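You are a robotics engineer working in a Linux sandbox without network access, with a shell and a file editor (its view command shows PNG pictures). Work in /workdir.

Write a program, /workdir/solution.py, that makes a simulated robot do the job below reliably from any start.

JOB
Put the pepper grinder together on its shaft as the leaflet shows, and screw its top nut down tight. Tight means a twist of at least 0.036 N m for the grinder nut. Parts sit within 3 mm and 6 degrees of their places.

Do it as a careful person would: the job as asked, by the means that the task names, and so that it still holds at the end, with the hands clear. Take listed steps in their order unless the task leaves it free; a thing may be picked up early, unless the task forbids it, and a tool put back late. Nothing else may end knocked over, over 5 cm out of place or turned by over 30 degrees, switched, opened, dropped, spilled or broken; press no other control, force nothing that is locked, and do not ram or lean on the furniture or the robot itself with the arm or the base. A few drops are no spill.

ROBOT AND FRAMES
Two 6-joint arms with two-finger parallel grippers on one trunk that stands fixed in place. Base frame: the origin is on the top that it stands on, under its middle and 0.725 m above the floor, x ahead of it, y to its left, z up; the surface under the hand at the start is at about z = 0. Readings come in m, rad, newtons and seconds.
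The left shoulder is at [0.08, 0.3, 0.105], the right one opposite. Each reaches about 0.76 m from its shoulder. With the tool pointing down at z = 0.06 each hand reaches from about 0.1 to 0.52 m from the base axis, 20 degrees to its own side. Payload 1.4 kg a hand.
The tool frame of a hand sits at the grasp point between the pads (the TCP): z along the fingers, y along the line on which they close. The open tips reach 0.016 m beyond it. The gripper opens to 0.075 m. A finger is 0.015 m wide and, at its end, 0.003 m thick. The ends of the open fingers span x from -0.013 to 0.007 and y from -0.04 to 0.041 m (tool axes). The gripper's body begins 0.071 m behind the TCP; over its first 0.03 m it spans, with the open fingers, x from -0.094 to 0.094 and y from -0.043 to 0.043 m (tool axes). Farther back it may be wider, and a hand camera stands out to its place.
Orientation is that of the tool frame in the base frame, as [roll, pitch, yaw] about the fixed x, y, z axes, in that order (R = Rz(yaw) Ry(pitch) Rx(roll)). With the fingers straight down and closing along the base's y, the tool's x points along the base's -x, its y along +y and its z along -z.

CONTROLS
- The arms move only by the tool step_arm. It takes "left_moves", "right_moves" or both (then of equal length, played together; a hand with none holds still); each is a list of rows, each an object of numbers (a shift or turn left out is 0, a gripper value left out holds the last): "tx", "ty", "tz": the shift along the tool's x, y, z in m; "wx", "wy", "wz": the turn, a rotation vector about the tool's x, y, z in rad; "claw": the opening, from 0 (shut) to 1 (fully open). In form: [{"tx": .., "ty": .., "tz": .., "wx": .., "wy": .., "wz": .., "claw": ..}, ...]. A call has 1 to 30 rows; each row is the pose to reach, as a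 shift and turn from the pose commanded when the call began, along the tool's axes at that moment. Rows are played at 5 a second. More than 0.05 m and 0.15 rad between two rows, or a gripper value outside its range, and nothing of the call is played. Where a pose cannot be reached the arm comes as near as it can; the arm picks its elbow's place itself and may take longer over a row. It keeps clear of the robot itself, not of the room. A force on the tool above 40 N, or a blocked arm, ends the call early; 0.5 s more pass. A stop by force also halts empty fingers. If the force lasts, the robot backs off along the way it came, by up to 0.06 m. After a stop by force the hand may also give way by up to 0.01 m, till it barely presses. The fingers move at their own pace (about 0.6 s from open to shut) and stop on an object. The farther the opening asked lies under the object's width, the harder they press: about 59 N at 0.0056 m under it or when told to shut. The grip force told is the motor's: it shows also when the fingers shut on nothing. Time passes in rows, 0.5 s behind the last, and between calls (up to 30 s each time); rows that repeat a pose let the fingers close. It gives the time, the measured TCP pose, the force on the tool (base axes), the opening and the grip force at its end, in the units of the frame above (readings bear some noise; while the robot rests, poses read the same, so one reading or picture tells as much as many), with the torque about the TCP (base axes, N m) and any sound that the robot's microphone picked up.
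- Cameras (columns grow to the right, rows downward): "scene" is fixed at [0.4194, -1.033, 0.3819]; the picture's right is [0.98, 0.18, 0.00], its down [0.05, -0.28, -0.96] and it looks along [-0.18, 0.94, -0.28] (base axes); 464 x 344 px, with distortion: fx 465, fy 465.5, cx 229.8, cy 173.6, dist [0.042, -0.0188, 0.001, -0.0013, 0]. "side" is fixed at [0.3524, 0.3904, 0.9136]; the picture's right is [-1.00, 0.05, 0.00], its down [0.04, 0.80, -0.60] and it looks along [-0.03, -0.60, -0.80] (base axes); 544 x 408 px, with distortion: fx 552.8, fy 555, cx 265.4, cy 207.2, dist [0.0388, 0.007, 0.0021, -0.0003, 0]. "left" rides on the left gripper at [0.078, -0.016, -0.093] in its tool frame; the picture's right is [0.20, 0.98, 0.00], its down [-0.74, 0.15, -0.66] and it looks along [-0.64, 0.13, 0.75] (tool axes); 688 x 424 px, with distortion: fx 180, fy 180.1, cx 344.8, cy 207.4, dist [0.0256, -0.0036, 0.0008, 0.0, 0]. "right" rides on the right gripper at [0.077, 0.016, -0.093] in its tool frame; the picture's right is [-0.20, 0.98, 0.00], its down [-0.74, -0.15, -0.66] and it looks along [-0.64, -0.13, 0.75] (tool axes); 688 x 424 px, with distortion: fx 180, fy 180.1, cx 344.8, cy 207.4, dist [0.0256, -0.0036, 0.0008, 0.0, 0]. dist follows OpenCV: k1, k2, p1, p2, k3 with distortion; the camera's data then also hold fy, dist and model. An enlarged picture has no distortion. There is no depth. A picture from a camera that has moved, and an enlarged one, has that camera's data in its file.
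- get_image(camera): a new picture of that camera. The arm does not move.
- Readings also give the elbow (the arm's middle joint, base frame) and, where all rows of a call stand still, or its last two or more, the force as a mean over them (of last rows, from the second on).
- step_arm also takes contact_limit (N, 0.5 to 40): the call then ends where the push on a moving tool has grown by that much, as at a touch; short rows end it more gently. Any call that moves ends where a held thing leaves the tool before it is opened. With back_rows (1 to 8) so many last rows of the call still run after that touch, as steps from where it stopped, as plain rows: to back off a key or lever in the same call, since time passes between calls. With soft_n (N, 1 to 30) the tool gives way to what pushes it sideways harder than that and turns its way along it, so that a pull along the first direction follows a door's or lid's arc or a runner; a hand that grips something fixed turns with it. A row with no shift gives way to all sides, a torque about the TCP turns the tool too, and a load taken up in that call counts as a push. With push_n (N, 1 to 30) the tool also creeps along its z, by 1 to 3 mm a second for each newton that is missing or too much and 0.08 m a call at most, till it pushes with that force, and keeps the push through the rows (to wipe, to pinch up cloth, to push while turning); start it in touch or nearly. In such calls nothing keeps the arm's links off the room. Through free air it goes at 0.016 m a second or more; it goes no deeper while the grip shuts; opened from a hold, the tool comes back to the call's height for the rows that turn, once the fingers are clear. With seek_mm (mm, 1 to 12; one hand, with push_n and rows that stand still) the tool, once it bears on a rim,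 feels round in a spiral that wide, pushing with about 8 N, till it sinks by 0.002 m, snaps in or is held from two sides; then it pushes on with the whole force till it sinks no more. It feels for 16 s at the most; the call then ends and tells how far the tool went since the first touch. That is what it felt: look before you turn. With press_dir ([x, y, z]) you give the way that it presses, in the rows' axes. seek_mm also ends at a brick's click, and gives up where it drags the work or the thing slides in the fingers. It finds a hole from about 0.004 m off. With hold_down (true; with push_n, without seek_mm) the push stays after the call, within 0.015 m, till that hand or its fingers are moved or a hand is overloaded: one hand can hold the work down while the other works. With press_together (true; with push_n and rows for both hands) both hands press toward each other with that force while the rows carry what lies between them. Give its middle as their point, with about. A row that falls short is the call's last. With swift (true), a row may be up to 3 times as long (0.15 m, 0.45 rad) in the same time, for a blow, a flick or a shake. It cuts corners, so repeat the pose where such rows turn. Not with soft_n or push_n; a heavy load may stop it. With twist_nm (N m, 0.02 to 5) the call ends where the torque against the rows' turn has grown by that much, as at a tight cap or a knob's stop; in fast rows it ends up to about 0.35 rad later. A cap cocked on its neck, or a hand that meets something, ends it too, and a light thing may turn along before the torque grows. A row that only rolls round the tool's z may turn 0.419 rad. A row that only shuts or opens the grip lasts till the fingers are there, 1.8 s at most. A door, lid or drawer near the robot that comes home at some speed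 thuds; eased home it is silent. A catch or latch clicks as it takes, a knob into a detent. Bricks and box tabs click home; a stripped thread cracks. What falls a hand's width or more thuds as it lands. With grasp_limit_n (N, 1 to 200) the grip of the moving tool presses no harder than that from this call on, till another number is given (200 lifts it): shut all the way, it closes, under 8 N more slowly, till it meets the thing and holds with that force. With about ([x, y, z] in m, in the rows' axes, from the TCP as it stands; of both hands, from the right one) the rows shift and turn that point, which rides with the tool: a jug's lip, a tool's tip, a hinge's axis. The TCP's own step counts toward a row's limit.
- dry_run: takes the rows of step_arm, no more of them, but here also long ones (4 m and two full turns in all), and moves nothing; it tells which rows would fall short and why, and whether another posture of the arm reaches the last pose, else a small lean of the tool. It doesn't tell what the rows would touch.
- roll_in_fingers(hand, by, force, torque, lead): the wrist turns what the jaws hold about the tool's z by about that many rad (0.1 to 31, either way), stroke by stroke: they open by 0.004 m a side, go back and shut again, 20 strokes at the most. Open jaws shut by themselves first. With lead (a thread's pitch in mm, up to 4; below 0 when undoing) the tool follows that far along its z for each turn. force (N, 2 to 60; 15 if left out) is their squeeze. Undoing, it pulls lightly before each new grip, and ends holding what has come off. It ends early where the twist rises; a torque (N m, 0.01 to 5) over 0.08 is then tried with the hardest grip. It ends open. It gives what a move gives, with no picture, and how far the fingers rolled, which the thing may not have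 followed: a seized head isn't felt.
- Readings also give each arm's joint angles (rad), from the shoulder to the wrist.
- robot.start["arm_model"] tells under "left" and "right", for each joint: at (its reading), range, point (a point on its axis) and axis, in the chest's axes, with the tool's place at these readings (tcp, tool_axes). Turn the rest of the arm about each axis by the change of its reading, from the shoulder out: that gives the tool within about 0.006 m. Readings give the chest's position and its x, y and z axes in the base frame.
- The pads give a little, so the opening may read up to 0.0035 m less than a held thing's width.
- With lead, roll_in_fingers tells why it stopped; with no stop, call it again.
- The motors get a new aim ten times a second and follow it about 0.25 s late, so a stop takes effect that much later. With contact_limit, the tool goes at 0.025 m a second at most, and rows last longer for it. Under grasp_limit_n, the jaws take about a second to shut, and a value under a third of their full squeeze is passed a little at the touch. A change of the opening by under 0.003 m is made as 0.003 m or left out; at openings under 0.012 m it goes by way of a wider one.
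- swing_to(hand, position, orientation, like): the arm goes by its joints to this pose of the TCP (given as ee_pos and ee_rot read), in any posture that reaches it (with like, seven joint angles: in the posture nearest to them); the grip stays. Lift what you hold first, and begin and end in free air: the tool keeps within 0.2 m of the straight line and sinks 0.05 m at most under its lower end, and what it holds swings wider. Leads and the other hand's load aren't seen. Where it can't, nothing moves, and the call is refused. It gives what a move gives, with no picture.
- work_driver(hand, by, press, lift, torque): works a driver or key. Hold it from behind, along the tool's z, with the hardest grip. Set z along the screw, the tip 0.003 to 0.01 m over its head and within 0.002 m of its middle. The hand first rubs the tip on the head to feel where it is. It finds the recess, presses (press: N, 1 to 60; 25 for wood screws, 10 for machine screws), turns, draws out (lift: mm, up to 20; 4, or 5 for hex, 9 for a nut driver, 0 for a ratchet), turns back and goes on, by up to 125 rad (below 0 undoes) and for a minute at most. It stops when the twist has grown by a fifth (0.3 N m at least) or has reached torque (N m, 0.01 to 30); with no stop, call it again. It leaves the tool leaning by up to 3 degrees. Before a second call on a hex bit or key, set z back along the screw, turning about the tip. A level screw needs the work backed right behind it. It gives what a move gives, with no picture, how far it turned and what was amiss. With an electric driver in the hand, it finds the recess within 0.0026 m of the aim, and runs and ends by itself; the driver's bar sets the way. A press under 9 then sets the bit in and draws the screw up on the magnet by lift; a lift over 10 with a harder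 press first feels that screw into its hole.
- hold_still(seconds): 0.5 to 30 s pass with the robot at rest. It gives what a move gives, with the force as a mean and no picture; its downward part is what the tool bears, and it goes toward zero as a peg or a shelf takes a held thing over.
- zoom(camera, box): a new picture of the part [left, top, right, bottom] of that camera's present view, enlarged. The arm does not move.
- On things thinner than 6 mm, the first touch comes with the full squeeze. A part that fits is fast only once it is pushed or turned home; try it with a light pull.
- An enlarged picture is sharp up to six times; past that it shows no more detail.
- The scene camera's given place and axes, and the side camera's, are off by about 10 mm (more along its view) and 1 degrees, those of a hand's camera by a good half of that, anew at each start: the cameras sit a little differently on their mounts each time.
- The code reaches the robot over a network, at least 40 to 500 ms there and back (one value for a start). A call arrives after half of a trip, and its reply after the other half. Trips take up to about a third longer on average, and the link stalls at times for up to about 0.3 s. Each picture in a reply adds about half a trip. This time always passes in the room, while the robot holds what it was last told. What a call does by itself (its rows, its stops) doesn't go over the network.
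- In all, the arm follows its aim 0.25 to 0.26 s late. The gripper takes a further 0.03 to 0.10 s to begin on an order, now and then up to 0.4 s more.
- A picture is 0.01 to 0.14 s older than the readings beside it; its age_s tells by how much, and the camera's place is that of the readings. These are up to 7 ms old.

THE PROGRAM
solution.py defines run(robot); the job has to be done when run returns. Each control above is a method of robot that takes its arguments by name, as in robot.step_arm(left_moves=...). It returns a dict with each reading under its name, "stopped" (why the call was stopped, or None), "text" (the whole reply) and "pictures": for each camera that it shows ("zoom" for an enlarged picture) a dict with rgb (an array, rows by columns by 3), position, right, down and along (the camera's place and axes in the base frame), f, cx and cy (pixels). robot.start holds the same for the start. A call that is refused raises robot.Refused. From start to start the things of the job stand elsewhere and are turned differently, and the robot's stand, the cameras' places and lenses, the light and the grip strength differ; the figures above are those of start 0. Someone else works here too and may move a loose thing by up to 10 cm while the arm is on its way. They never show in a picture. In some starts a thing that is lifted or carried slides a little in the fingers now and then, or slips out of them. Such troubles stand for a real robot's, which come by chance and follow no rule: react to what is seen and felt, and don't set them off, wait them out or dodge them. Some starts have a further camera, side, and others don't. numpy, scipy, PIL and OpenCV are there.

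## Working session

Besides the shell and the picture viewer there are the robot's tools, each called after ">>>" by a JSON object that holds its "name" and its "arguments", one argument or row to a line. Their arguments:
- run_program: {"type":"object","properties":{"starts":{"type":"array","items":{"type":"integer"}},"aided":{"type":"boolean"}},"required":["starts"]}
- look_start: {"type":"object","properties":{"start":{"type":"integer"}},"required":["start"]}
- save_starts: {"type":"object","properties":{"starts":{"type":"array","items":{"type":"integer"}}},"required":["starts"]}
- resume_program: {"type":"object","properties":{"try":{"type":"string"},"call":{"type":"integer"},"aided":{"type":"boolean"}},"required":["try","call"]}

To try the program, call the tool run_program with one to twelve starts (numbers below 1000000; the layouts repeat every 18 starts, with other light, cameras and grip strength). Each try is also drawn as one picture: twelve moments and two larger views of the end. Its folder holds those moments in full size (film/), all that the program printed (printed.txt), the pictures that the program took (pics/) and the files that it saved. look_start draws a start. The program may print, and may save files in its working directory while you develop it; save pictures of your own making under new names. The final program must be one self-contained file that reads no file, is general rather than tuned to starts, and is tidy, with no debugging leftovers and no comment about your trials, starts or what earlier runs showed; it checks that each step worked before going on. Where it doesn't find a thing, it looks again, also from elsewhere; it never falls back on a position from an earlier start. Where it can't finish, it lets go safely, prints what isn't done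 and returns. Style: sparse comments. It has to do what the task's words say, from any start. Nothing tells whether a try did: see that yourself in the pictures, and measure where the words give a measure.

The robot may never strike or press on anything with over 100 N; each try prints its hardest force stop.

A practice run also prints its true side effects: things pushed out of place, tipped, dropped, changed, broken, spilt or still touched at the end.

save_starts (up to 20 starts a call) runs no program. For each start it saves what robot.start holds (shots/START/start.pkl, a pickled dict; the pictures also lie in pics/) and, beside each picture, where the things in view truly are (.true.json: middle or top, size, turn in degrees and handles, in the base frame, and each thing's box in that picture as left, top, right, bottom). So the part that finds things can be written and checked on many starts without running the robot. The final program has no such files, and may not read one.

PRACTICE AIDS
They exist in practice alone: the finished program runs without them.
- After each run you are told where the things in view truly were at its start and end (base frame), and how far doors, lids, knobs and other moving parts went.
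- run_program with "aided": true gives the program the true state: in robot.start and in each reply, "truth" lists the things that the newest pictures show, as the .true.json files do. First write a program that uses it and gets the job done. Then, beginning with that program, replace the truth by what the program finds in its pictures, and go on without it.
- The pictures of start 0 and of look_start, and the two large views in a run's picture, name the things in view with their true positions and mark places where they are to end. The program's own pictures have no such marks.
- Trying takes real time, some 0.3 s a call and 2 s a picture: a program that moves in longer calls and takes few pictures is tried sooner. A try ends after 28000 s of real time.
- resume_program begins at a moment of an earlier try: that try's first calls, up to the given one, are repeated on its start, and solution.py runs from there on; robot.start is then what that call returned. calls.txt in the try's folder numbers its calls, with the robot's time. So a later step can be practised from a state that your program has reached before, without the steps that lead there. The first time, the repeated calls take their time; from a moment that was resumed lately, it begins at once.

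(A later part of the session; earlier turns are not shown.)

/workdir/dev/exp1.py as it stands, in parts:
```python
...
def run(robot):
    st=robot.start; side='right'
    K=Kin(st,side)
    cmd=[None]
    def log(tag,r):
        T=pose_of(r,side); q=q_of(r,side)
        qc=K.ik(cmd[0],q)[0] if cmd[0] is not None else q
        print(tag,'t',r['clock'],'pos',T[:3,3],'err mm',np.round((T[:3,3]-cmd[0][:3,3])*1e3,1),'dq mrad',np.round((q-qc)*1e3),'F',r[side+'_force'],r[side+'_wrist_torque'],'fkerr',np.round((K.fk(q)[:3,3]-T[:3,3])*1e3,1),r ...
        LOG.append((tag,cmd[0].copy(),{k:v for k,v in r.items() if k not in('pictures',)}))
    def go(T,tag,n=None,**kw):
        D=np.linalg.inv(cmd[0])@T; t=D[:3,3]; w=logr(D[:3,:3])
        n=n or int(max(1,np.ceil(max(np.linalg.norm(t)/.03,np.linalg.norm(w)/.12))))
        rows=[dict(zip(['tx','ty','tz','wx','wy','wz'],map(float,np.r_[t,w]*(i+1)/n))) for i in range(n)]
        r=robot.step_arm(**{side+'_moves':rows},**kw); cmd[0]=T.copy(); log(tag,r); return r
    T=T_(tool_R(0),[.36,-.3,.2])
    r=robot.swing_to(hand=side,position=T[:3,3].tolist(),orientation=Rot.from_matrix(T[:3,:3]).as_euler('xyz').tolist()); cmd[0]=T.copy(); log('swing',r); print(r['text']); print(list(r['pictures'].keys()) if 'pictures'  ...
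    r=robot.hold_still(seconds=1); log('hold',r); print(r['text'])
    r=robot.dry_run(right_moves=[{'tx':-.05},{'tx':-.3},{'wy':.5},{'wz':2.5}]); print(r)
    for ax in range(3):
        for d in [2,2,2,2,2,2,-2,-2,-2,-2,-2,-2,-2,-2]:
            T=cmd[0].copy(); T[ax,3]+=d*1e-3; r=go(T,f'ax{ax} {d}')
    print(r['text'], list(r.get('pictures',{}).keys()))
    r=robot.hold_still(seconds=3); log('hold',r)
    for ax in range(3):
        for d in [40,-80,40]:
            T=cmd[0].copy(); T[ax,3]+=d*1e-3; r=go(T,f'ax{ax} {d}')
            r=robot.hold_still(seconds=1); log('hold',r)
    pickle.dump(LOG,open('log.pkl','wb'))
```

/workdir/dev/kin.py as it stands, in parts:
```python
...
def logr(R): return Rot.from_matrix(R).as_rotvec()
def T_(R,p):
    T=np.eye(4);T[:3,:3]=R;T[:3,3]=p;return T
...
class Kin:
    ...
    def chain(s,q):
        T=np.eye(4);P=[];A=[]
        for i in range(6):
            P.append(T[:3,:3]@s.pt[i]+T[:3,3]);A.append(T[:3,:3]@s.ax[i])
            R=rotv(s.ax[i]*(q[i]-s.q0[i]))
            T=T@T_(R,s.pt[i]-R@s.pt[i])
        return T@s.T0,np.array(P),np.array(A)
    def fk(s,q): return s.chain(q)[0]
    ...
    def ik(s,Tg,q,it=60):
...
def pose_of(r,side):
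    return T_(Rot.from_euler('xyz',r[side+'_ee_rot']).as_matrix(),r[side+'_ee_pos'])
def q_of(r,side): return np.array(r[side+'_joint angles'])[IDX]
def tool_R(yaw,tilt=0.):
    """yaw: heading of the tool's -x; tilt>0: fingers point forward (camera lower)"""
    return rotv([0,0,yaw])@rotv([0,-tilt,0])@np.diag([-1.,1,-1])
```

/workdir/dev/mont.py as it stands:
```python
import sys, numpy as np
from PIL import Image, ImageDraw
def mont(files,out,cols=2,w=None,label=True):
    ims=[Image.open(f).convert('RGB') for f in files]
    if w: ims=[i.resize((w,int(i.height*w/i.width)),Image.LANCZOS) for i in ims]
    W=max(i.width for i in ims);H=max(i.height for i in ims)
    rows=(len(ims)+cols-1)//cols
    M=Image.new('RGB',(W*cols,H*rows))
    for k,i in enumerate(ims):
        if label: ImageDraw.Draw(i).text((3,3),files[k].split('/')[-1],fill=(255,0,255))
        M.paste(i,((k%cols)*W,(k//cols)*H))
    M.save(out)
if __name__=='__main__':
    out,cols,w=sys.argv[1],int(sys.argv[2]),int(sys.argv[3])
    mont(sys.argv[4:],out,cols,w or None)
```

```bash
cd /workdir; cat > dev/ws.py <<'E'
import sys; sys.path.insert(0,'dev')
from kin import *
import pickle
st=pickle.load(open('shots/0/start.pkl','rb'))
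K=Kin(st,'right')
print(K.fk(q_of(st,'right')), pose_of(st,'right'))
print(K.fk(np.array([0,0,0,0,np.pi/2,0])).round(4)); T,P,A=K.chain(np.array([0,0,0,0,np.pi/2,0])); print(P.round(4),A.round(3))
for tilt in [-40,-20,0,20,40,60,90]:
    print('tilt',tilt)
    for z in [.01,.05,.1,.15,.2,.25,.3,.35]:
        ok=[r for r in np.arange(.05,.78,.02) if (lambda x:x[1]<5e-4 and x[2]<.003)(K.ik(T_(tool_R(0,np.radians(tilt)),[.06+r,-.3,z]),K.q0,30))]
        print('   z',z, (round(min(ok),2),round(max(ok),2)) if ok else None,end=';')
    print()
E
python3 dev/ws.py
```

```text
[[-0.99998112  0.00403793  0.00463253  0.39925969]
 [ 0.00405588  0.99998428  0.00387067 -0.29802606]
 [-0.00461683  0.00388939 -0.99998178  0.13042703]
 [ 0.          0.          0.          1.        ]] [[-0.99998623  0.00157468  0.00500566  0.3993    ]
 [ 0.00159263  0.99999231  0.00358468 -0.2978    ]
 [-0.00499998  0.0035926  -0.99998105  0.1305    ]
 [ 0.          0.          0.          1.        ]]
[[ 1.000e+00  1.000e-04 -1.000e-04  6.400e-02]
 [-1.000e-04  1.000e+00  1.000e-04 -3.000e-01]
 [ 1.000e-04 -1.000e-04  1.000e+00  8.544e-01]
 [ 0.000e+00  0.000e+00  0.000e+00  1.000e+00]]
[[ 0.0601 -0.3     0.0641]
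 [ 0.0801 -0.3     0.105 ]
 [ 0.08   -0.3     0.369 ]
 [ 0.02   -0.2999  0.6141]
 [-0.0195 -0.3     0.6881]
 [ 0.0199 -0.3     0.7234]] [[ 0.  0.  1.]
 [ 0.  1.  0.]
 [ 0.  1.  0.]
 [ 0.  1.  0.]
 [ 1. -0.  0.]
 [-0.  0.  1.]]
tilt -40
   z 0.01 (np.float64(0.05), np.float64(0.23));   z 0.05 (np.float64(0.05), np.float64(0.19));   z 0.1 None;   z 0.15 None;   z 0.2 None;   z 0.25 None;   z 0.3 None;   z 0.35 None;
tilt -20
   z 0.01 (np.float64(0.05), np.float64(0.35));   z 0.05 (np.float64(0.05), np.float64(0.31));   z 0.1 (np.float64(0.05), np.float64(0.25));   z 0.15 None;   z 0.2 None;   z 0.25 None;   z 0.3 None;   z 0.35 None;
tilt 0
   z 0.01 (np.float64(0.05), np.float64(0.45));   z 0.05 (np.float64(0.05), np.float64(0.45));   z 0.1 (np.float64(0.05), np.float64(0.41));   z 0.15 (np.float64(0.11), np.float64(0.33));   z 0.2 None;   z 0.25 None;   z 0.3 None;   z 0.35 None;
tilt 20
   z 0.01 (np.float64(0.05), np.float64(0.55));   z 0.05 (np.float64(0.05), np.float64(0.53));   z 0.1 (np.float64(0.05), np.float64(0.51));   z 0.15 (np.float64(0.07), np.float64(0.49));   z 0.2 (np.float64(0.11), np.float64(0.43));   z 0.25 (np.float64(0.21), np.float64(0.35));   z 0.3 None;   z 0.35 None;
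tilt 40
   z 0.01 (np.float64(0.11), np.float64(0.63));   z 0.05 (np.float64(0.09), np.float64(0.63));   z 0.1 (np.float64(0.05), np.float64(0.61));   z 0.15 (np.float64(0.05), np.float64(0.57));   z 0.2 (np.float64(0.07), np.float64(0.55));   z 0.25 (np.float64(0.09), np.float64(0.51));   z 0.3 (np.float64(0.15), np.float64(0.45));   z 0.35 (np.float64(0.25), np.float64(0.33));
tilt 60
   z 0.01 (np.float64(0.27), np.float64(0.71));   z 0.05 (np.float64(0.19), np.float64(0.71));   z 0.1 (np.float64(0.15), np.float64(0.69));   z 0.15 (np.float64(0.11), np.float64(0.67));   z 0.2 (np.float64(0.05), np.float64(0.65));   z 0.25 (np.float64(0.05), np.float64(0.61));   z 0.3 (np.float64(0.05), np.float64(0.57));   z 0.35 (np.float64(0.09), np.float64(0.51));
tilt 90
   z 0.01 (np.float64(0.51), np.float64(0.77));   z 0.05 (np.float64(0.47), np.float64(0.77));   z 0.1 (np.float64(0.35), np.float64(0.77));   z 0.15 (np.float64(0.25), np.float64(0.75));   z 0.2 (np.float64(0.23), np.float64(0.75));   z 0.25 (np.float64(0.19), np.float64(0.73));   z 0.3 (np.float64(0.11), np.float64(0.71));   z 0.35 (np.float64(0.05), np.float64(0.67));
```

```bash
cd /workdir
sed -i 's/T=T_(tool_R(0),\[.36,-.3,.2\])/T=T_(tool_R(0,.6),[.40,-.3,.17])/' dev/exp1.py; cat dev/kin.py dev/exp1.py > solution.py
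```

```text
(no output)
```

>>> {"name": "run_program", "arguments": {
  "starts": [0],
  "aided": true
}}

```text
start 0: the program ran to its end; ended at 63 s after 64 calls; force stops 0; side effects: none; picture: runs/005_start0/film.png
truly, at the start (base frame, m): grinding cone middle [0.371, -0.392, 0.022], turned 109.0 degrees; grinding ring middle [0.518, -0.272, 0.021], turned 83.0 degrees; grinder barrel middle [0.255, -0.075, 0.05], turned 110.0 degrees; shaft guide middle [0.356, -0.278, 0.02], turned -123.0 degrees; drive collar middle [0.374, -0.042, 0.02], turned -102.0 degrees; grinder head middle [0.438, -0.18, 0.028], turned -60.0 degrees; grinder nut middle [0.281, -0.32, 0.021], turned -179.0 degrees; grinder foot middle [0.332, -0.163, 0.08], turned -45.0 degrees; grinder board middle [0.325, -0.17, 0.006], turned -45.0 degrees; utility room door lever middle [0.416, 0.549, 0.296], turned to -0.0 degrees (shut 0.0, open 40.0); grinder leaflet middle [0.537, 0.018, 0.133], turned -47.0 degrees
truly, at the end (base frame, m): grinding cone middle [0.371, -0.392, 0.022], turned 109.0 degrees; grinding ring middle [0.518, -0.272, 0.021], turned 83.0 degrees; grinder barrel middle [0.255, -0.075, 0.05], turned 110.0 degrees; shaft guide middle [0.356, -0.278, 0.02], turned -123.0 degrees; drive collar middle [0.374, -0.042, 0.02], turned -102.0 degrees; grinder head middle [0.438, -0.18, 0.028], turned -60.0 degrees; grinder nut middle [0.281, -0.32, 0.021], turned -179.0 degrees; grinder foot middle [0.332, -0.163, 0.08], turned -45.0 degrees; grinder board middle [0.325, -0.17, 0.006], turned -45.0 degrees; grinder leaflet middle [0.537, 0.018, 0.133], turned -47.0 degrees
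truly, parts that move: utility room door lever turns from 0 (shut) to 40 (open) degrees: -0 at the start, -0 to -0 on the way, -0 at the end
rad [ 1. -1.  5. -5.  3.  4.] F [2.1, 1.2, 0.9] [0.0, -0.04, -0.04] fkerr [ 0.2  0.2 -0.1] None
ax0 40 t 46.0 pos [ 0.396  -0.3053  0.1633] err mm [ 0.  -1.3 -2.7] dq mrad [ -3.  -1.  13. -10.   1.  -2.] F [-3.4, 0.2, -2.5] [-0.03, -0.01, -0.03] fkerr [-0.5  0.1 -0.3] None
hold t 47.5 pos [ 0.3959 -0.3053  0.1633] err mm [-0.1 -1.3 -2.7] dq mrad [ -3.  -1.  13. -10.   1.  -2.] F [-2.8, -0.6, -2.0] [0.04, 0.04, -0.01] fkerr [-0.4  0.1 -0.3] None
ax1 40 t 48.5 pos [ 0.3963 -0.2643  0.1641] err mm [ 0.3 -0.3 -1.9] dq mrad [ -2.  -2.  10. -11.  -1.  -3.] F [-2.4, -0.5, -1.3] [0.02, -0.03, 0.04] fkerr [-0.1 -0.1 -0.1] None
hold t 50.1 pos [ 0.3963 -0.2642  0.1641] err mm [ 0.3 -0.2 -1.9] dq mrad [ -2.  -2.  10. -11.  -2.  -3.] F [-1.7, -0.7, -1.6] [0.04, -0.02, 0.03] fkerr [-0.1 -0.1 -0.1] None
ax1 -80 t 51.3 pos [ 0.3956 -0.3427  0.1647] err mm [-0.4  1.3 -1.3] dq mrad [  5.  -5.  12. -10.   6.   6.] F [-1.5, 0.1, -0.4] [0.01, -0.02, -0.09] fkerr [-0.1 -0.4 -0.5] None
hold t 52.9 pos [ 0.3957 -0.3428  0.1646] err mm [-0.3  1.2 -1.4] dq mrad [  5.  -5.  12. -10.   6.   8.] F [-1.3, 0.8, -0.3] [0.02, -0.03, -0.02] fkerr [-0.2 -0.2 -0.4] None
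ax1 40 t 53.9 pos [ 0.3952 -0.3043  0.1641] err mm [-0.8 -0.3 -1.9] dq mrad [-2. -2.  9. -5. -1. -2.] F [2.9, -0.6, 1.8] [0.02, -0.01, 0.02] fkerr [-0.  -0.2  0.1] None
hold t 55.4 pos [ 0.3952 -0.3041  0.1641] err mm [-0.8 -0.1 -1.9] dq mrad [-2. -2.  9. -5. -3. -2.] F [2.5, 1.0, 1.4] [0.0, 0.01, 0.03] fkerr [-0.  -0.1  0.1] None
ax2 40 t 56.4 pos [ 0.3958 -0.3028  0.2052] err mm [-0.2  1.2 -0.8] dq mrad [ 4. -4.  9. -8.  1.  3.] F [-3.5, -0.3, -3.7] [0.03, -0.1, 0.02] fkerr [ 0.1  0.2 -0.2] None
hold t 58.0 pos [ 0.3959 -0.3028  0.2053] err mm [-0.1  1.2 -0.7] dq mrad [ 4. -4.  9. -8.  1.  3.] F [-2.2, -0.4, -2.0] [-0.02, -0.02, 0.02] fkerr [-0.   0.2 -0.3] None
ax2 -80 t 59.2 pos [ 0.3944 -0.3017  0.1241] err mm [-1.6  2.3 -1.9] dq mrad [ 7. -5. 12. -5.  4.  5.] F [3.0, -0.9, 2.6] [0.02, 0.07, 0.05] fkerr [-0.1 -0.3 -0.1] None
hold t 60.8 pos [ 0.3943 -0.3018  0.124 ] err mm [-1.7  2.2 -2. ] dq mrad [ 7. -5. 12. -5.  3.  5.] F [2.5, -1.0, 0.7] [-0.01, 0.01, 0.01] fkerr [ 0. -0.  0.] None
ax2 40 t 61.8 pos [ 0.3949 -0.3023  0.1644] err mm [-1.1  1.7 -1.6] dq mrad [ 5. -6. 11. -7.  3.  5.] F [-1.4, -0.1, -2.0] [0.01, -0.07, 0.01] fkerr [ 0.1 -0.2  0.6] None
hold t 63.4 pos [ 0.395  -0.3023  0.1644] err mm [-1.   1.7 -1.6] dq mrad [ 5. -6. 13. -8.  3.  5.] F [-0.4, 0.1, -1.7] [-0.02, -0.01, 0.02] fkerr [-0.2 -0.2 -0. ] None
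```

```bash
cd /workdir; head -c 11000 runs/005_start0/printed.txt | cut -c1-420 | sed 's/ F \[.*fkerr/ fkerr/'; ls runs/005_start0/pics | head
```

```text
swing t 1.1 pos [ 0.3999 -0.2993  0.1701] err mm [-0.1  0.7  0.1] dq mrad [ 3. -2.  3. -1.  3.  3.] fkerr [-0.5 -0.1 -0.4] None
clock: 1.1
left_ee_pos: [0.3983, 0.2978, 0.131]
left_ee_rot: [-3.138, 0.002, -3.14]
left_force: [-0.3, -0.9, -1.4]
left_wrist_torque: [-0.01, 0.02, 0.01]
left_width: 0.0749
left_finger_force: 0.0
left_joint angles: [0.003, 0.435, 0.0, 1.269, 1.436, 1.567, 0.007]
left_elbow: [0.1908, 0.2989, 0.344]
right_ee_pos: [0.3999, -0.2993, 0.1701]
right_ee_rot: [-3.14, 0.6, -3.141]
right_force: [3.6, 0.6, 3.3]
right_wrist_torque: [0.02, 0.06, -0.01]
right_width: 0.0749
right_finger_force: 0.0
right_joint angles: [0.003, -0.117, 0.0, 1.826, 0.833, 1.574, 0.003]
right_elbow: [0.049, -0.2997, 0.367]
chest position: [0.0001, -0.0, 0.105]
chest axes: [[1.0, 0.0, 0.0], [0.0, 1.0, 0.0], [0.0, 0.0, 1.0]]
[]
hold t 2.8 pos [ 0.4    -0.3     0.1698] err mm [ 0.   0.  -0.2] dq mrad [ 2.  0.  3. -1.  2.  3.] fkerr [-0.4  0.5 -0.8] None
clock: 2.8
left_ee_pos: [0.3983, 0.2979, 0.131]
left_ee_rot: [-3.138, 0.002, -3.14]
left_force: [1.1, -0.6, 0.5]
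left_mean force: [-0.07, -0.26, -0.08]
left_wrist_torque: [0.04, 0.02, -0.04]
left_width: 0.0749
left_finger_force: 0.1
left_joint angles: [0.003, 0.435, 0.0, 1.269, 1.436, 1.567, 0.007]
left_elbow: [0.1908, 0.2989, 0.344]
right_ee_pos: [0.4, -0.3, 0.1698]
right_ee_rot: [3.142, 0.6, 3.14]
right_force: [-1.0, -0.2, -0.2]
right_mean force: [-1.36, 0.67, -1.06]
right_wrist_torque: [0.03, -0.01, 0.02]
right_width: 0.0749
right_finger_force: 0.0
right_joint angles: [0.002, -0.115, 0.0, 1.826, 0.833, 1.573, 0.003]
right_elbow: [0.049, -0.2997, 0.367]
chest position: [0.0001, -0.0, 0.105]
chest axes: [[1.0, 0.0, 0.0], [0.0, 1.0, 0.0], [0.0, 0.0, 1.0]]
{'stopped': None, 'text': 'right hand would fall short: row 2, 3, 4 (row 2: joint 4 at its end (1 is at the shoulder); short by 0.14 m and 0.0 rad; no clear posture reaches the last pose from here; it does with the tool turned by [0.436, -0.07, 0.297] rad about the base axes)', 'right hand would fall short': 'row 2, 3, 4 (row 2: joint 4 at its end (1 is at the shoulder); short by 0.14 m and 0.0 rad; no clear posture 
ax0 2 t 3.6 pos [ 0.4018 -0.2994  0.171 ] err mm [-0.2  0.6  1. ] dq mrad [ 3. -2. -2.  0.  2.  3.] fkerr [0.3 0.2 0.3] None
ax0 2 t 4.4 pos [ 0.4032 -0.2997  0.1698] err mm [-0.8  0.3 -0.2] dq mrad [ 2. -3.  2.  1.  2.  2.] fkerr [-0.1  0.1  0.3] None
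ax0 2 t 5.2 pos [ 0.4043 -0.2988  0.1694] err mm [-1.7  1.2 -0.6] dq mrad [ 3. -5.  5.  2.  2.  3.] fkerr [-0.1 -0.4  0.5] None
ax0 2 t 6.0 pos [ 0.4068 -0.2991  0.1701] err mm [-1.2  0.9  0.1] dq mrad [ 3. -4.  3.  1.  2.  3.] fkerr [ 0.2 -0.1  0.2] None
ax0 2 t 6.8 pos [ 0.4088 -0.2986  0.1698] err mm [-1.2  1.4 -0.2] dq mrad [ 3. -3.  3.  1.  2.  3.] fkerr [ 0.2 -0.6 -0. ] None
ax0 2 t 7.6 pos [ 0.4116 -0.2988  0.1707] err mm [-0.4  1.2  0.7] dq mrad [ 3. -2. -0.  2.  2.  3.] fkerr [-0.1 -0.4 -0. ] None
ax0 -2 t 8.3 pos [ 0.4111 -0.2988  0.1709] err mm [1.1 1.2 0.9] dq mrad [ 3.  4. -5.  1.  2.  3.] fkerr [-0.  -0.4 -0.6] None
ax0 -2 t 9.1 pos [ 0.4101 -0.2994  0.1711] err mm [2.1 0.6 1.1] dq mrad [ 3.  6. -9.  1.  2.  3.] fkerr [-0.   0.2  0.1] None
ax0 -2 t 9.9 pos [ 0.4074 -0.2994  0.1699] err mm [ 1.4  0.6 -0.1] dq mrad [ 2.  6. -5.  2.  2.  2.] fkerr [-0.5 -0.2 -0.1] None
ax0 -2 t 10.7 pos [ 0.4043 -0.2992  0.1693] err mm [ 0.3  0.8 -0.7] dq mrad [ 2.  4. -2.  1.  2.  3.] fkerr [ 0.1 -0.3 -0.1] None
ax0 -2 t 11.5 pos [ 0.4029 -0.2993  0.1691] err mm [ 0.9  0.7 -0.9] dq mrad [ 3.  7. -4.  0.  2.  3.] fkerr [ 0.2  0.1 -0. ] None
ax0 -2 t 12.3 pos [ 0.4015 -0.3003  0.1701] err mm [ 1.5 -0.3  0.1] dq mrad [ 0.  5. -4. -1.  2.  2.] fkerr [-0.2  0.  -0.2] None
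ax0 -2 t 13.1 pos [ 0.3987 -0.2995  0.17  ] err mm [0.7 0.5 0. ] dq mrad [ 2.  3. -1. -2.  2.  2.] fkerr [-0.  -0.1 -0.4] None
ax0 -2 t 13.9 pos [ 0.3964 -0.3003  0.1698] err mm [ 0.4 -0.3 -0.2] dq mrad [ 0.  1.  2. -3.  2.  2.] fkerr [-0.1  0.  -0.5] None
ax1 2 t 14.7 pos [ 0.3955 -0.2984  0.1698] err mm [-0.5 -0.4 -0.2] dq mrad [-0. -3.  4. -3. -1. -3.] fkerr [0.1 0.4 0.1] None
ax1 2 t 15.5 pos [ 0.3955 -0.2971  0.1697] err mm [-0.5 -1.1 -0.3] dq mrad [-2. -3.  4. -3. -1. -5.] fkerr [0.1 0.3 0.2] None
ax1 2 t 16.2 pos [ 0.396  -0.2946  0.17  ] err mm [ 0.  -0.6  0. ] dq mrad [-3. -1.  4. -3. -2. -4.] fkerr [-0.3 -0.1 -0.8] None
ax1 2 t 17.0 pos [ 0.3961 -0.2924  0.1697] err mm [ 0.1 -0.4 -0.3] dq mrad [-1.  1.  2. -3. -2. -3.] fkerr [ 0.1  0.4 -0.4] None
ax1 2 t 17.8 pos [ 0.3962 -0.2898  0.1696] err mm [ 0.2  0.2 -0.4] dq mrad [ 1.  0.  2. -3. -1. -2.] fkerr [-0.   0.3 -0.3] None
ax1 2 t 18.6 pos [ 0.396  -0.2879  0.1698] err mm [ 0.   0.1 -0.2] dq mrad [ 1.  0.  3. -3. -2. -2.] fkerr [ 0.1  0.5 -0.5] None
ax1 -2 t 19.4 pos [ 0.3956 -0.2894  0.1697] err mm [-0.4  0.6 -0.3] dq mrad [ 2. -2.  4. -3.  1.  1.] fkerr [ 0.   0.  -0.5] None
ax1 -2 t 20.2 pos [ 0.3954 -0.2914  0.1697] err mm [-0.6  0.6 -0.3] dq mrad [ 2. -3.  4. -3.  3.  4.] fkerr [ 0.2 -0.1  0.2] None
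ax1 -2 t 21.0 pos [ 0.3954 -0.2939  0.1696] err mm [-0.6  0.1 -0.4] dq mrad [ 2. -3.  4. -3.  4.  5.] fkerr [0.2 0.3 0.3] None
ax1 -2 t 21.8 pos [ 0.3954 -0.2955  0.1696] err mm [-0.6  0.5 -0.4] dq mrad [ 3. -3.  4. -3.  6.  5.] fkerr [ 0.2 -0.4  0.3] None
ax1 -2 t 22.6 pos [ 0.3952 -0.298   0.1697] err mm [-0.8  0.  -0.3] dq mrad [ 3. -3.  5. -3.  5.  4.] fkerr [ 0.3  0.3 -0.2] None
ax1 -2 t 23.3 pos [ 0.3953 -0.2996  0.1695] err mm [-0.7  0.4 -0.5] dq mrad [ 3. -3.  5. -3.  5.  5.] fkerr [ 0.2 -0.   0. ] None
ax1 -2 t 24.1 pos [ 0.3955 -0.3016  0.1695] err mm [-0.5  0.4 -0.5] dq mrad [ 4. -3.  5. -3.  6.  4.] fkerr [-0.   0.2  0. ] None
ax1 -2 t 24.9 pos [ 0.3954 -0.3035  0.1694] err mm [-0.6  0.5 -0.6] dq mrad [ 2. -3.  5. -3.  4.  5.] fkerr [ 0.  -0.2  0.1] None
ax2 2 t 25.7 pos [ 0.3965 -0.3047  0.1714] err mm [ 0.5 -0.7 -0.6] dq mrad [-2.  0.  3. -5.  3.  2.] fkerr [ 0.  -0.3 -0.2] None
ax2 2 t 26.5 pos [ 0.3969 -0.3043  0.1739] err mm [ 0.9 -0.3 -0.1] dq mrad [ 0.  1.  1. -5.  3.  2.] fkerr [ 0.1 -0.  -0.2] None
ax2 2 t 27.3 pos [ 0.397  -0.3038  0.1756] err mm [ 1.   0.2 -0.4] dq mrad [ 2.  0.  2. -6.  4.  3.] fkerr [0.  0.  0.2] None
ax2 2 t 28.1 pos [ 0.3972 -0.3046  0.1778] err mm [ 1.2 -0.6 -0.2] dq mrad [ 0.  0. -0. -5.  3.  2.] fkerr [-0.   0.3  0.6] None
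ax2 2 t 28.9 pos [ 0.3961 -0.3048  0.1798] err mm [ 0.1 -0.8 -0.2] dq mrad [-2. -1.  2. -2.  3.  2.] fkerr [-0.1 -0.2 -0. ] None
ax2 2 t 29.6 pos [ 0.3969 -0.3047  0.1826] err mm [ 0.9 -0.7  0.6] dq mrad [-2.  0. -1. -3.  3.  2.] fkerr [-0.1 -0.3  0. ] None
ax2 -2 t 30.4 pos [ 0.3958 -0.3044  0.1792] err mm [-0.2 -0.4 -0.8] dq mrad [ 0. -1.  2. -1.  3.  2.] fkerr [-0.   0.1  0.5] None
ax2 -2 t 31.2 pos [ 0.3954 -0.3045  0.1768] err mm [-0.6 -0.5 -1.2] dq mrad [ 0.  0.  4. -1.  3.  2.] fkerr [ 0.1  0.2 -0.2] None
ax2 -2 t 32.0 pos [ 0.3959 -0.3045  0.1754] err mm [-0.1 -0.5 -0.6] dq mrad [0. 1. 0. 1. 3. 2.] fkerr [-0.   0.2  0.1] None
ax2 -2 t 32.8 pos [ 0.3954 -0.304   0.1733] err mm [-0.6  0.  -0.7] dq mrad [ 0. -1.  1.  2.  3.  2.] fkerr [-0.1 -0.3  0.3] None
ax2 -2 t 33.6 pos [ 0.3961 -0.3043  0.1718] err mm [ 0.1 -0.3 -0.2] dq mrad [ 0.  2. -1. -0.  3.  2.] fkerr [ 0.2 -0.  -0.3] None
ax2 -2 t 34.4 pos [ 0.3961 -0.3044  0.1705] err mm [ 0.1 -0.4  0.5] dq mrad [ 0.  3. -3.  4.  3.  2.] fkerr [-0.3  0.1 -0.8] None
ax2 -2 t 35.2 pos [ 0.3956 -0.3043  0.1682] err mm [-0.4 -0.3  0.2] dq mrad [-2.  2. -4.  5.  3.  2.] fkerr [ 0.1 -0.7  0. ] None
ax2 -2 t 36.0 pos [ 0.3959 -0.3037  0.1669] err mm [-0.1  0.3  0.9] dq mrad [ 2. 
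000_left.json
000_left.png
000_right.json
000_right.png
000_scene.json
000_scene.png
000_side.json
000_side.png
```

```bash
cd /workdir; cat > dev/xlib.py <<'E'
import pickle
from PIL import Image
class X:
    """experiment helper: logs every picture with the readings"""
    def __init__(s,robot):
        s.r=robot; s.st=robot.start; s.K={h:Kin(s.st,h) for h in('left','right')}
        s.cmd={h:pose_of(s.st,h) for h in s.K}; s.last=s.st; s.pics=[]; s.cam={c:p for c,p in s.st['pictures'].items()}
        s.truth={t['name']:t for t in s.st.get('truth',[])}
    def swing(s,h,T):
        s.last=s.r.swing_to(hand=h,position=T[:3,3].tolist(),orientation=Rot.from_matrix(T[:3,:3]).as_euler('xyz').tolist()); s.cmd[h]=T.copy(); return s.last
    def go(s,h,T,claw=None,step=.03,turn=.12,hold=0,**kw):
        D=np.linalg.inv(s.cmd[h])@T; t=D[:3,3]; w=logr(D[:3,:3])
        n=int(min(30-hold,max(1,np.ceil(max(np.linalg.norm(t)/step,np.linalg.norm(w)/turn)))))
        rows=[dict(zip(['tx','ty','tz','wx','wy','wz'],map(float,np.r_[t,w]*min(1,(i+1)/n)))) for i in range(n+hold)]
        if claw is not None:
            for r in rows: r['claw']=claw
        s.last=s.r.step_arm(**{h+'_moves':rows},**kw); s.cmd[h]=T.copy()
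        if s.last['stopped']: print('STOP',s.last['stopped'])
        return s.last
    def claw(s,h,c,**kw):
        s.last=s.r.step_arm(**{h+'_moves':[{'claw':float(c)}]},**kw); return s.last
    def keep(s,tag,cam,r,p):
        s.pics.append(dict(tag=tag,cam=cam,pic=p,read={k:v for k,v in s.last.items() if k not in('pictures','arm_model','truth')},truth=r.get('truth')))
        for t in r.get('truth') or []: s.truth[t['name']]=t
        Image.fromarray(p['rgb']).save(f'x_{len(s.pics)-1:03d}_{tag}.png'); return p
    def image(s,cam,tag):
        r=s.r.get_image(camera=cam); s.cam[cam]=r['pictures'][cam]; return s.keep(tag,cam,r,r['pictures'][cam])
    def campose(s,cam):
        p=s.st['pictures'][cam]; C=T_(np.array([p['right'],p['down'],p['along']]).T,p['position'])
        if cam in s.K: C=pose_of(s.last,cam)@np.linalg.inv(pose_of(s.st,cam))@C
        return C
    def zoom_at(s,cam,P,k,tag):
        p=s.st['pictures'][cam]; C=s.campose(cam); v=C[:3,:3].T@(np.array(P)-C[:3,3])
        u=np.array([p['cx'],p['cy']])+p['f']*v[:2]/v[2]*(1+p['dist'][0]*(v[:2]@v[:2])/v[2]**2)
        H,W=p['rgb'].shape[:2]; h=np.array([W,H])/k/2; u=np.clip(u,h,np.array([W,H])-h)
        r=s.r.zoom(camera=cam,box=[int(round(x)) for x in np.r_[u-h,u+h]]); return s.keep(tag,cam,r,r['pictures']['zoom'])
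    def save(s):
        pickle.dump(dict(start=s.st,pics=s.pics,truth=s.truth),open('data.pkl','wb'))
E
cat > dev/exp2.py <<'E'
def run(robot):
    x=X(robot); h='right'; rng=np.random.default_rng(1)
    T=T_(tool_R(0),[.38,-.40,.10]); x.swing(h,T)
    x.zoom_at('scene',[.38,-.4,.19],3,'sideview')
    x.zoom_at('scene',[.41,-.4,.13],6,'sideview6')
    x.zoom_at(h,T[:3,3],3,'own_open')
    x.claw(h,0.2); x.zoom_at(h,T[:3,3],4,'own_15')
    x.claw(h,0); x.zoom_at(h,T[:3,3],6,'own_shut'); x.claw(h,1)
    T=T_(tool_R(np.pi/2),[.38,-.40,.10]); x.go(h,T)
    x.zoom_at('scene',[.38,-.4,.19],3,'backview')
    x.zoom_at('scene',[.38,-.4,.13],6,'backview6')
    x.claw(h,0.2); x.zoom_at('scene',[.38,-.4,.13],6,'backview6_15'); x.claw(h,1)
    n=0
    while n<24:
        p=rng.uniform([.22,-.42,.08],[.5,-.29,.3]); R=tool_R(rng.uniform(-.2,1.7),rng.uniform(0,.9))
        T=T_(R,p); q,a,b=x.K[h].ik(T,x.K[h].q0)
        if a>3e-4 or b>.002 or q[3]>1.5: continue
        x.go(h,T); x.image(h,f'cal{n}'); n+=1
    x.save()
E
cat dev/kin.py dev/xlib.py dev/exp2.py > solution.py
```

```text
(no output)
```

>>> {"name": "run_program", "arguments": {
  "starts": [0,18,36],
  "aided": true
}}

```text
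start 0: the program ran to its end; ended at 69 s after 63 calls; force stops 0; side effects: none; picture: runs/006_start0/film.png
truly, at the start (base frame, m): grinding cone middle [0.371, -0.392, 0.022], turned 109.0 degrees; grinding ring middle [0.518, -0.272, 0.021], turned 83.0 degrees; grinder barrel middle [0.255, -0.075, 0.05], turned 110.0 degrees; shaft guide middle [0.356, -0.278, 0.02], turned -123.0 degrees; drive collar middle [0.374, -0.042, 0.02], turned -102.0 degrees; grinder head middle [0.438, -0.18, 0.028], turned -60.0 degrees; grinder nut middle [0.281, -0.32, 0.021], turned -179.0 degrees; grinder foot middle [0.332, -0.163, 0.08], turned -45.0 degrees; grinder board middle [0.325, -0.17, 0.006], turned -45.0 degrees; utility room door lever middle [0.416, 0.549, 0.296], turned to -0.0 degrees (shut 0.0, open 40.0); grinder leaflet middle [0.537, 0.018, 0.133], turned -47.0 degrees
truly, at the end (base frame, m): grinding cone middle [0.371, -0.392, 0.022], turned 109.0 degrees; grinding ring middle [0.518, -0.272, 0.021], turned 83.0 degrees; grinder barrel middle [0.255, -0.075, 0.05], turned 110.0 degrees; shaft guide middle [0.356, -0.278, 0.02], turned -123.0 degrees; drive collar middle [0.374, -0.042, 0.02], turned -102.0 degrees; grinder head middle [0.438, -0.18, 0.028], turned -60.0 degrees; grinder nut middle [0.281, -0.32, 0.021], turned -179.0 degrees; grinder foot middle [0.332, -0.163, 0.08], turned -45.0 degrees; grinder board middle [0.325, -0.17, 0.006], turned -45.0 degrees; utility room door lever middle [0.416, 0.549, 0.296], turned to -0.0 degrees (shut 0.0, open 40.0); grinder leaflet middle [0.537, 0.018, 0.133], turned -47.0 degrees
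truly, parts that move: utility room door lever turns from 0 (shut) to 40 (open) degrees: -0 at the start, -0 to -0 on the way, -0 at the end

start 18: the program ran to its end; ended at 73 s after 63 calls; force stops 0; side effects: none; picture: runs/006_start18/film.png
truly, at the start (base frame, m): grinding cone middle [0.371, -0.392, 0.022], turned 109.0 degrees; grinding ring middle [0.518, -0.272, 0.021], turned 83.0 degrees; grinder barrel middle [0.255, -0.075, 0.05], turned 110.0 degrees; shaft guide middle [0.356, -0.278, 0.02], turned -123.0 degrees; drive collar middle [0.374, -0.042, 0.02], turned -102.0 degrees; grinder head middle [0.438, -0.18, 0.028], turned -60.0 degrees; grinder nut middle [0.281, -0.32, 0.021], turned -179.0 degrees; grinder foot middle [0.332, -0.163, 0.08], turned -45.0 degrees; grinder board middle [0.325, -0.17, 0.006], turned -45.0 degrees; grinder leaflet middle [0.537, 0.018, 0.133], turned -47.0 degrees; box leaflet middle [0.197, 0.346, -0.212], turned -45.0 degrees
truly, at the end (base frame, m): grinding cone middle [0.371, -0.392, 0.022], turned 109.0 degrees; grinding ring middle [0.518, -0.272, 0.021], turned 83.0 degrees; grinder barrel middle [0.255, -0.075, 0.05], turned 110.0 degrees; shaft guide middle [0.356, -0.278, 0.02], turned -123.0 degrees; drive collar middle [0.374, -0.042, 0.02], turned -102.0 degrees; grinder head middle [0.438, -0.18, 0.028], turned -60.0 degrees; grinder nut middle [0.281, -0.32, 0.021], turned -179.0 degrees; grinder foot middle [0.332, -0.163, 0.08], turned -45.0 degrees; grinder board middle [0.325, -0.17, 0.006], turned -45.0 degrees; utility room door lever middle [0.416, 0.549, 0.296], turned to -0.0 degrees (shut 0.0, open 40.0); grinder leaflet middle [0.537, 0.018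, 0.133], turned -47.0 degrees; box leaflet middle [0.197, 0.346, -0.212], turned -45.0 degrees
truly, parts that move: utility room door lever turns from 0 (shut) to 40 (open) degrees: -0 at the start, -0 to -0 on the way, -0 at the end

start 36: the program ran to its end; ended at 72 s after 63 calls; force stops 0; side effects: none; picture: runs/006_start36/film.png
truly, at the start (base frame, m): grinding cone middle [0.371, -0.392, 0.022], turned 109.0 degrees; grinding ring middle [0.518, -0.272, 0.021], turned 83.0 degrees; grinder barrel middle [0.255, -0.075, 0.05], turned 110.0 degrees; shaft guide middle [0.356, -0.278, 0.02], turned -123.0 degrees; drive collar middle [0.374, -0.042, 0.02], turned -102.0 degrees; grinder head middle [0.438, -0.18, 0.028], turned -60.0 degrees; grinder nut middle [0.281, -0.32, 0.021], turned -179.0 degrees; grinder foot middle [0.332, -0.163, 0.08], turned -45.0 degrees; grinder board middle [0.325, -0.17, 0.006], turned -45.0 degrees; grinder leaflet middle [0.537, 0.018, 0.133], turned -47.0 degrees
truly, at the end (base frame, m): grinding cone middle [0.371, -0.392, 0.022], turned 109.0 degrees; grinding ring middle [0.518, -0.272, 0.021], turned 83.0 degrees; grinder barrel middle [0.255, -0.075, 0.05], turned 110.0 degrees; shaft guide middle [0.356, -0.278, 0.02], turned -123.0 degrees; drive collar middle [0.374, -0.042, 0.02], turned -102.0 degrees; grinder head middle [0.438, -0.18, 0.028], turned -60.0 degrees; grinder nut middle [0.281, -0.32, 0.021], turned -179.0 degrees; grinder foot middle [0.332, -0.163, 0.08], turned -45.0 degrees; grinder board middle [0.325, -0.17, 0.006], turned -45.0 degrees; grinder leaflet middle [0.537, 0.018, 0.133], turned -47.0 degrees
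truly, parts that move: utility room door lever turns from 0 (shut) to 40 (open) degrees: -0 at the start, -0 to -0 on the way, -0 at the end
```

```bash
cd /workdir; cd runs/006_start0; ls | head -50; python3 ../../dev/mont.py ../../dev/m.png 3 0 x_000* x_001* x_005* x_006* x_007* ; python3 ../../dev/mont.py ../../dev/m2.png 2 0 x_002* x_003* x_004* x_008*
```

```text
calls.txt
data.pkl
film
film.png
pics
printed.txt
solution.py
x_000_sideview.png
x_001_sideview6.png
x_002_own_open.png
x_003_own_15.png
x_004_own_shut.png
x_005_backview.png
x_006_backview6.png
x_007_backview6_15.png
x_008_cal0.png
x_009_cal1.png
x_010_cal2.png
x_011_cal3.png
x_012_cal4.png
x_013_cal5.png
x_014_cal6.png
x_015_cal7.png
x_016_cal8.png
x_017_cal9.png
x_018_cal10.png
x_019_cal11.png
x_020_cal12.png
x_021_cal13.png
x_022_cal14.png
x_023_cal15.png
x_024_cal16.png
x_025_cal17.png
x_026_cal18.png
x_027_cal19.png
x_028_cal20.png
x_029_cal21.png
x_030_cal22.png
x_031_cal23.png
```

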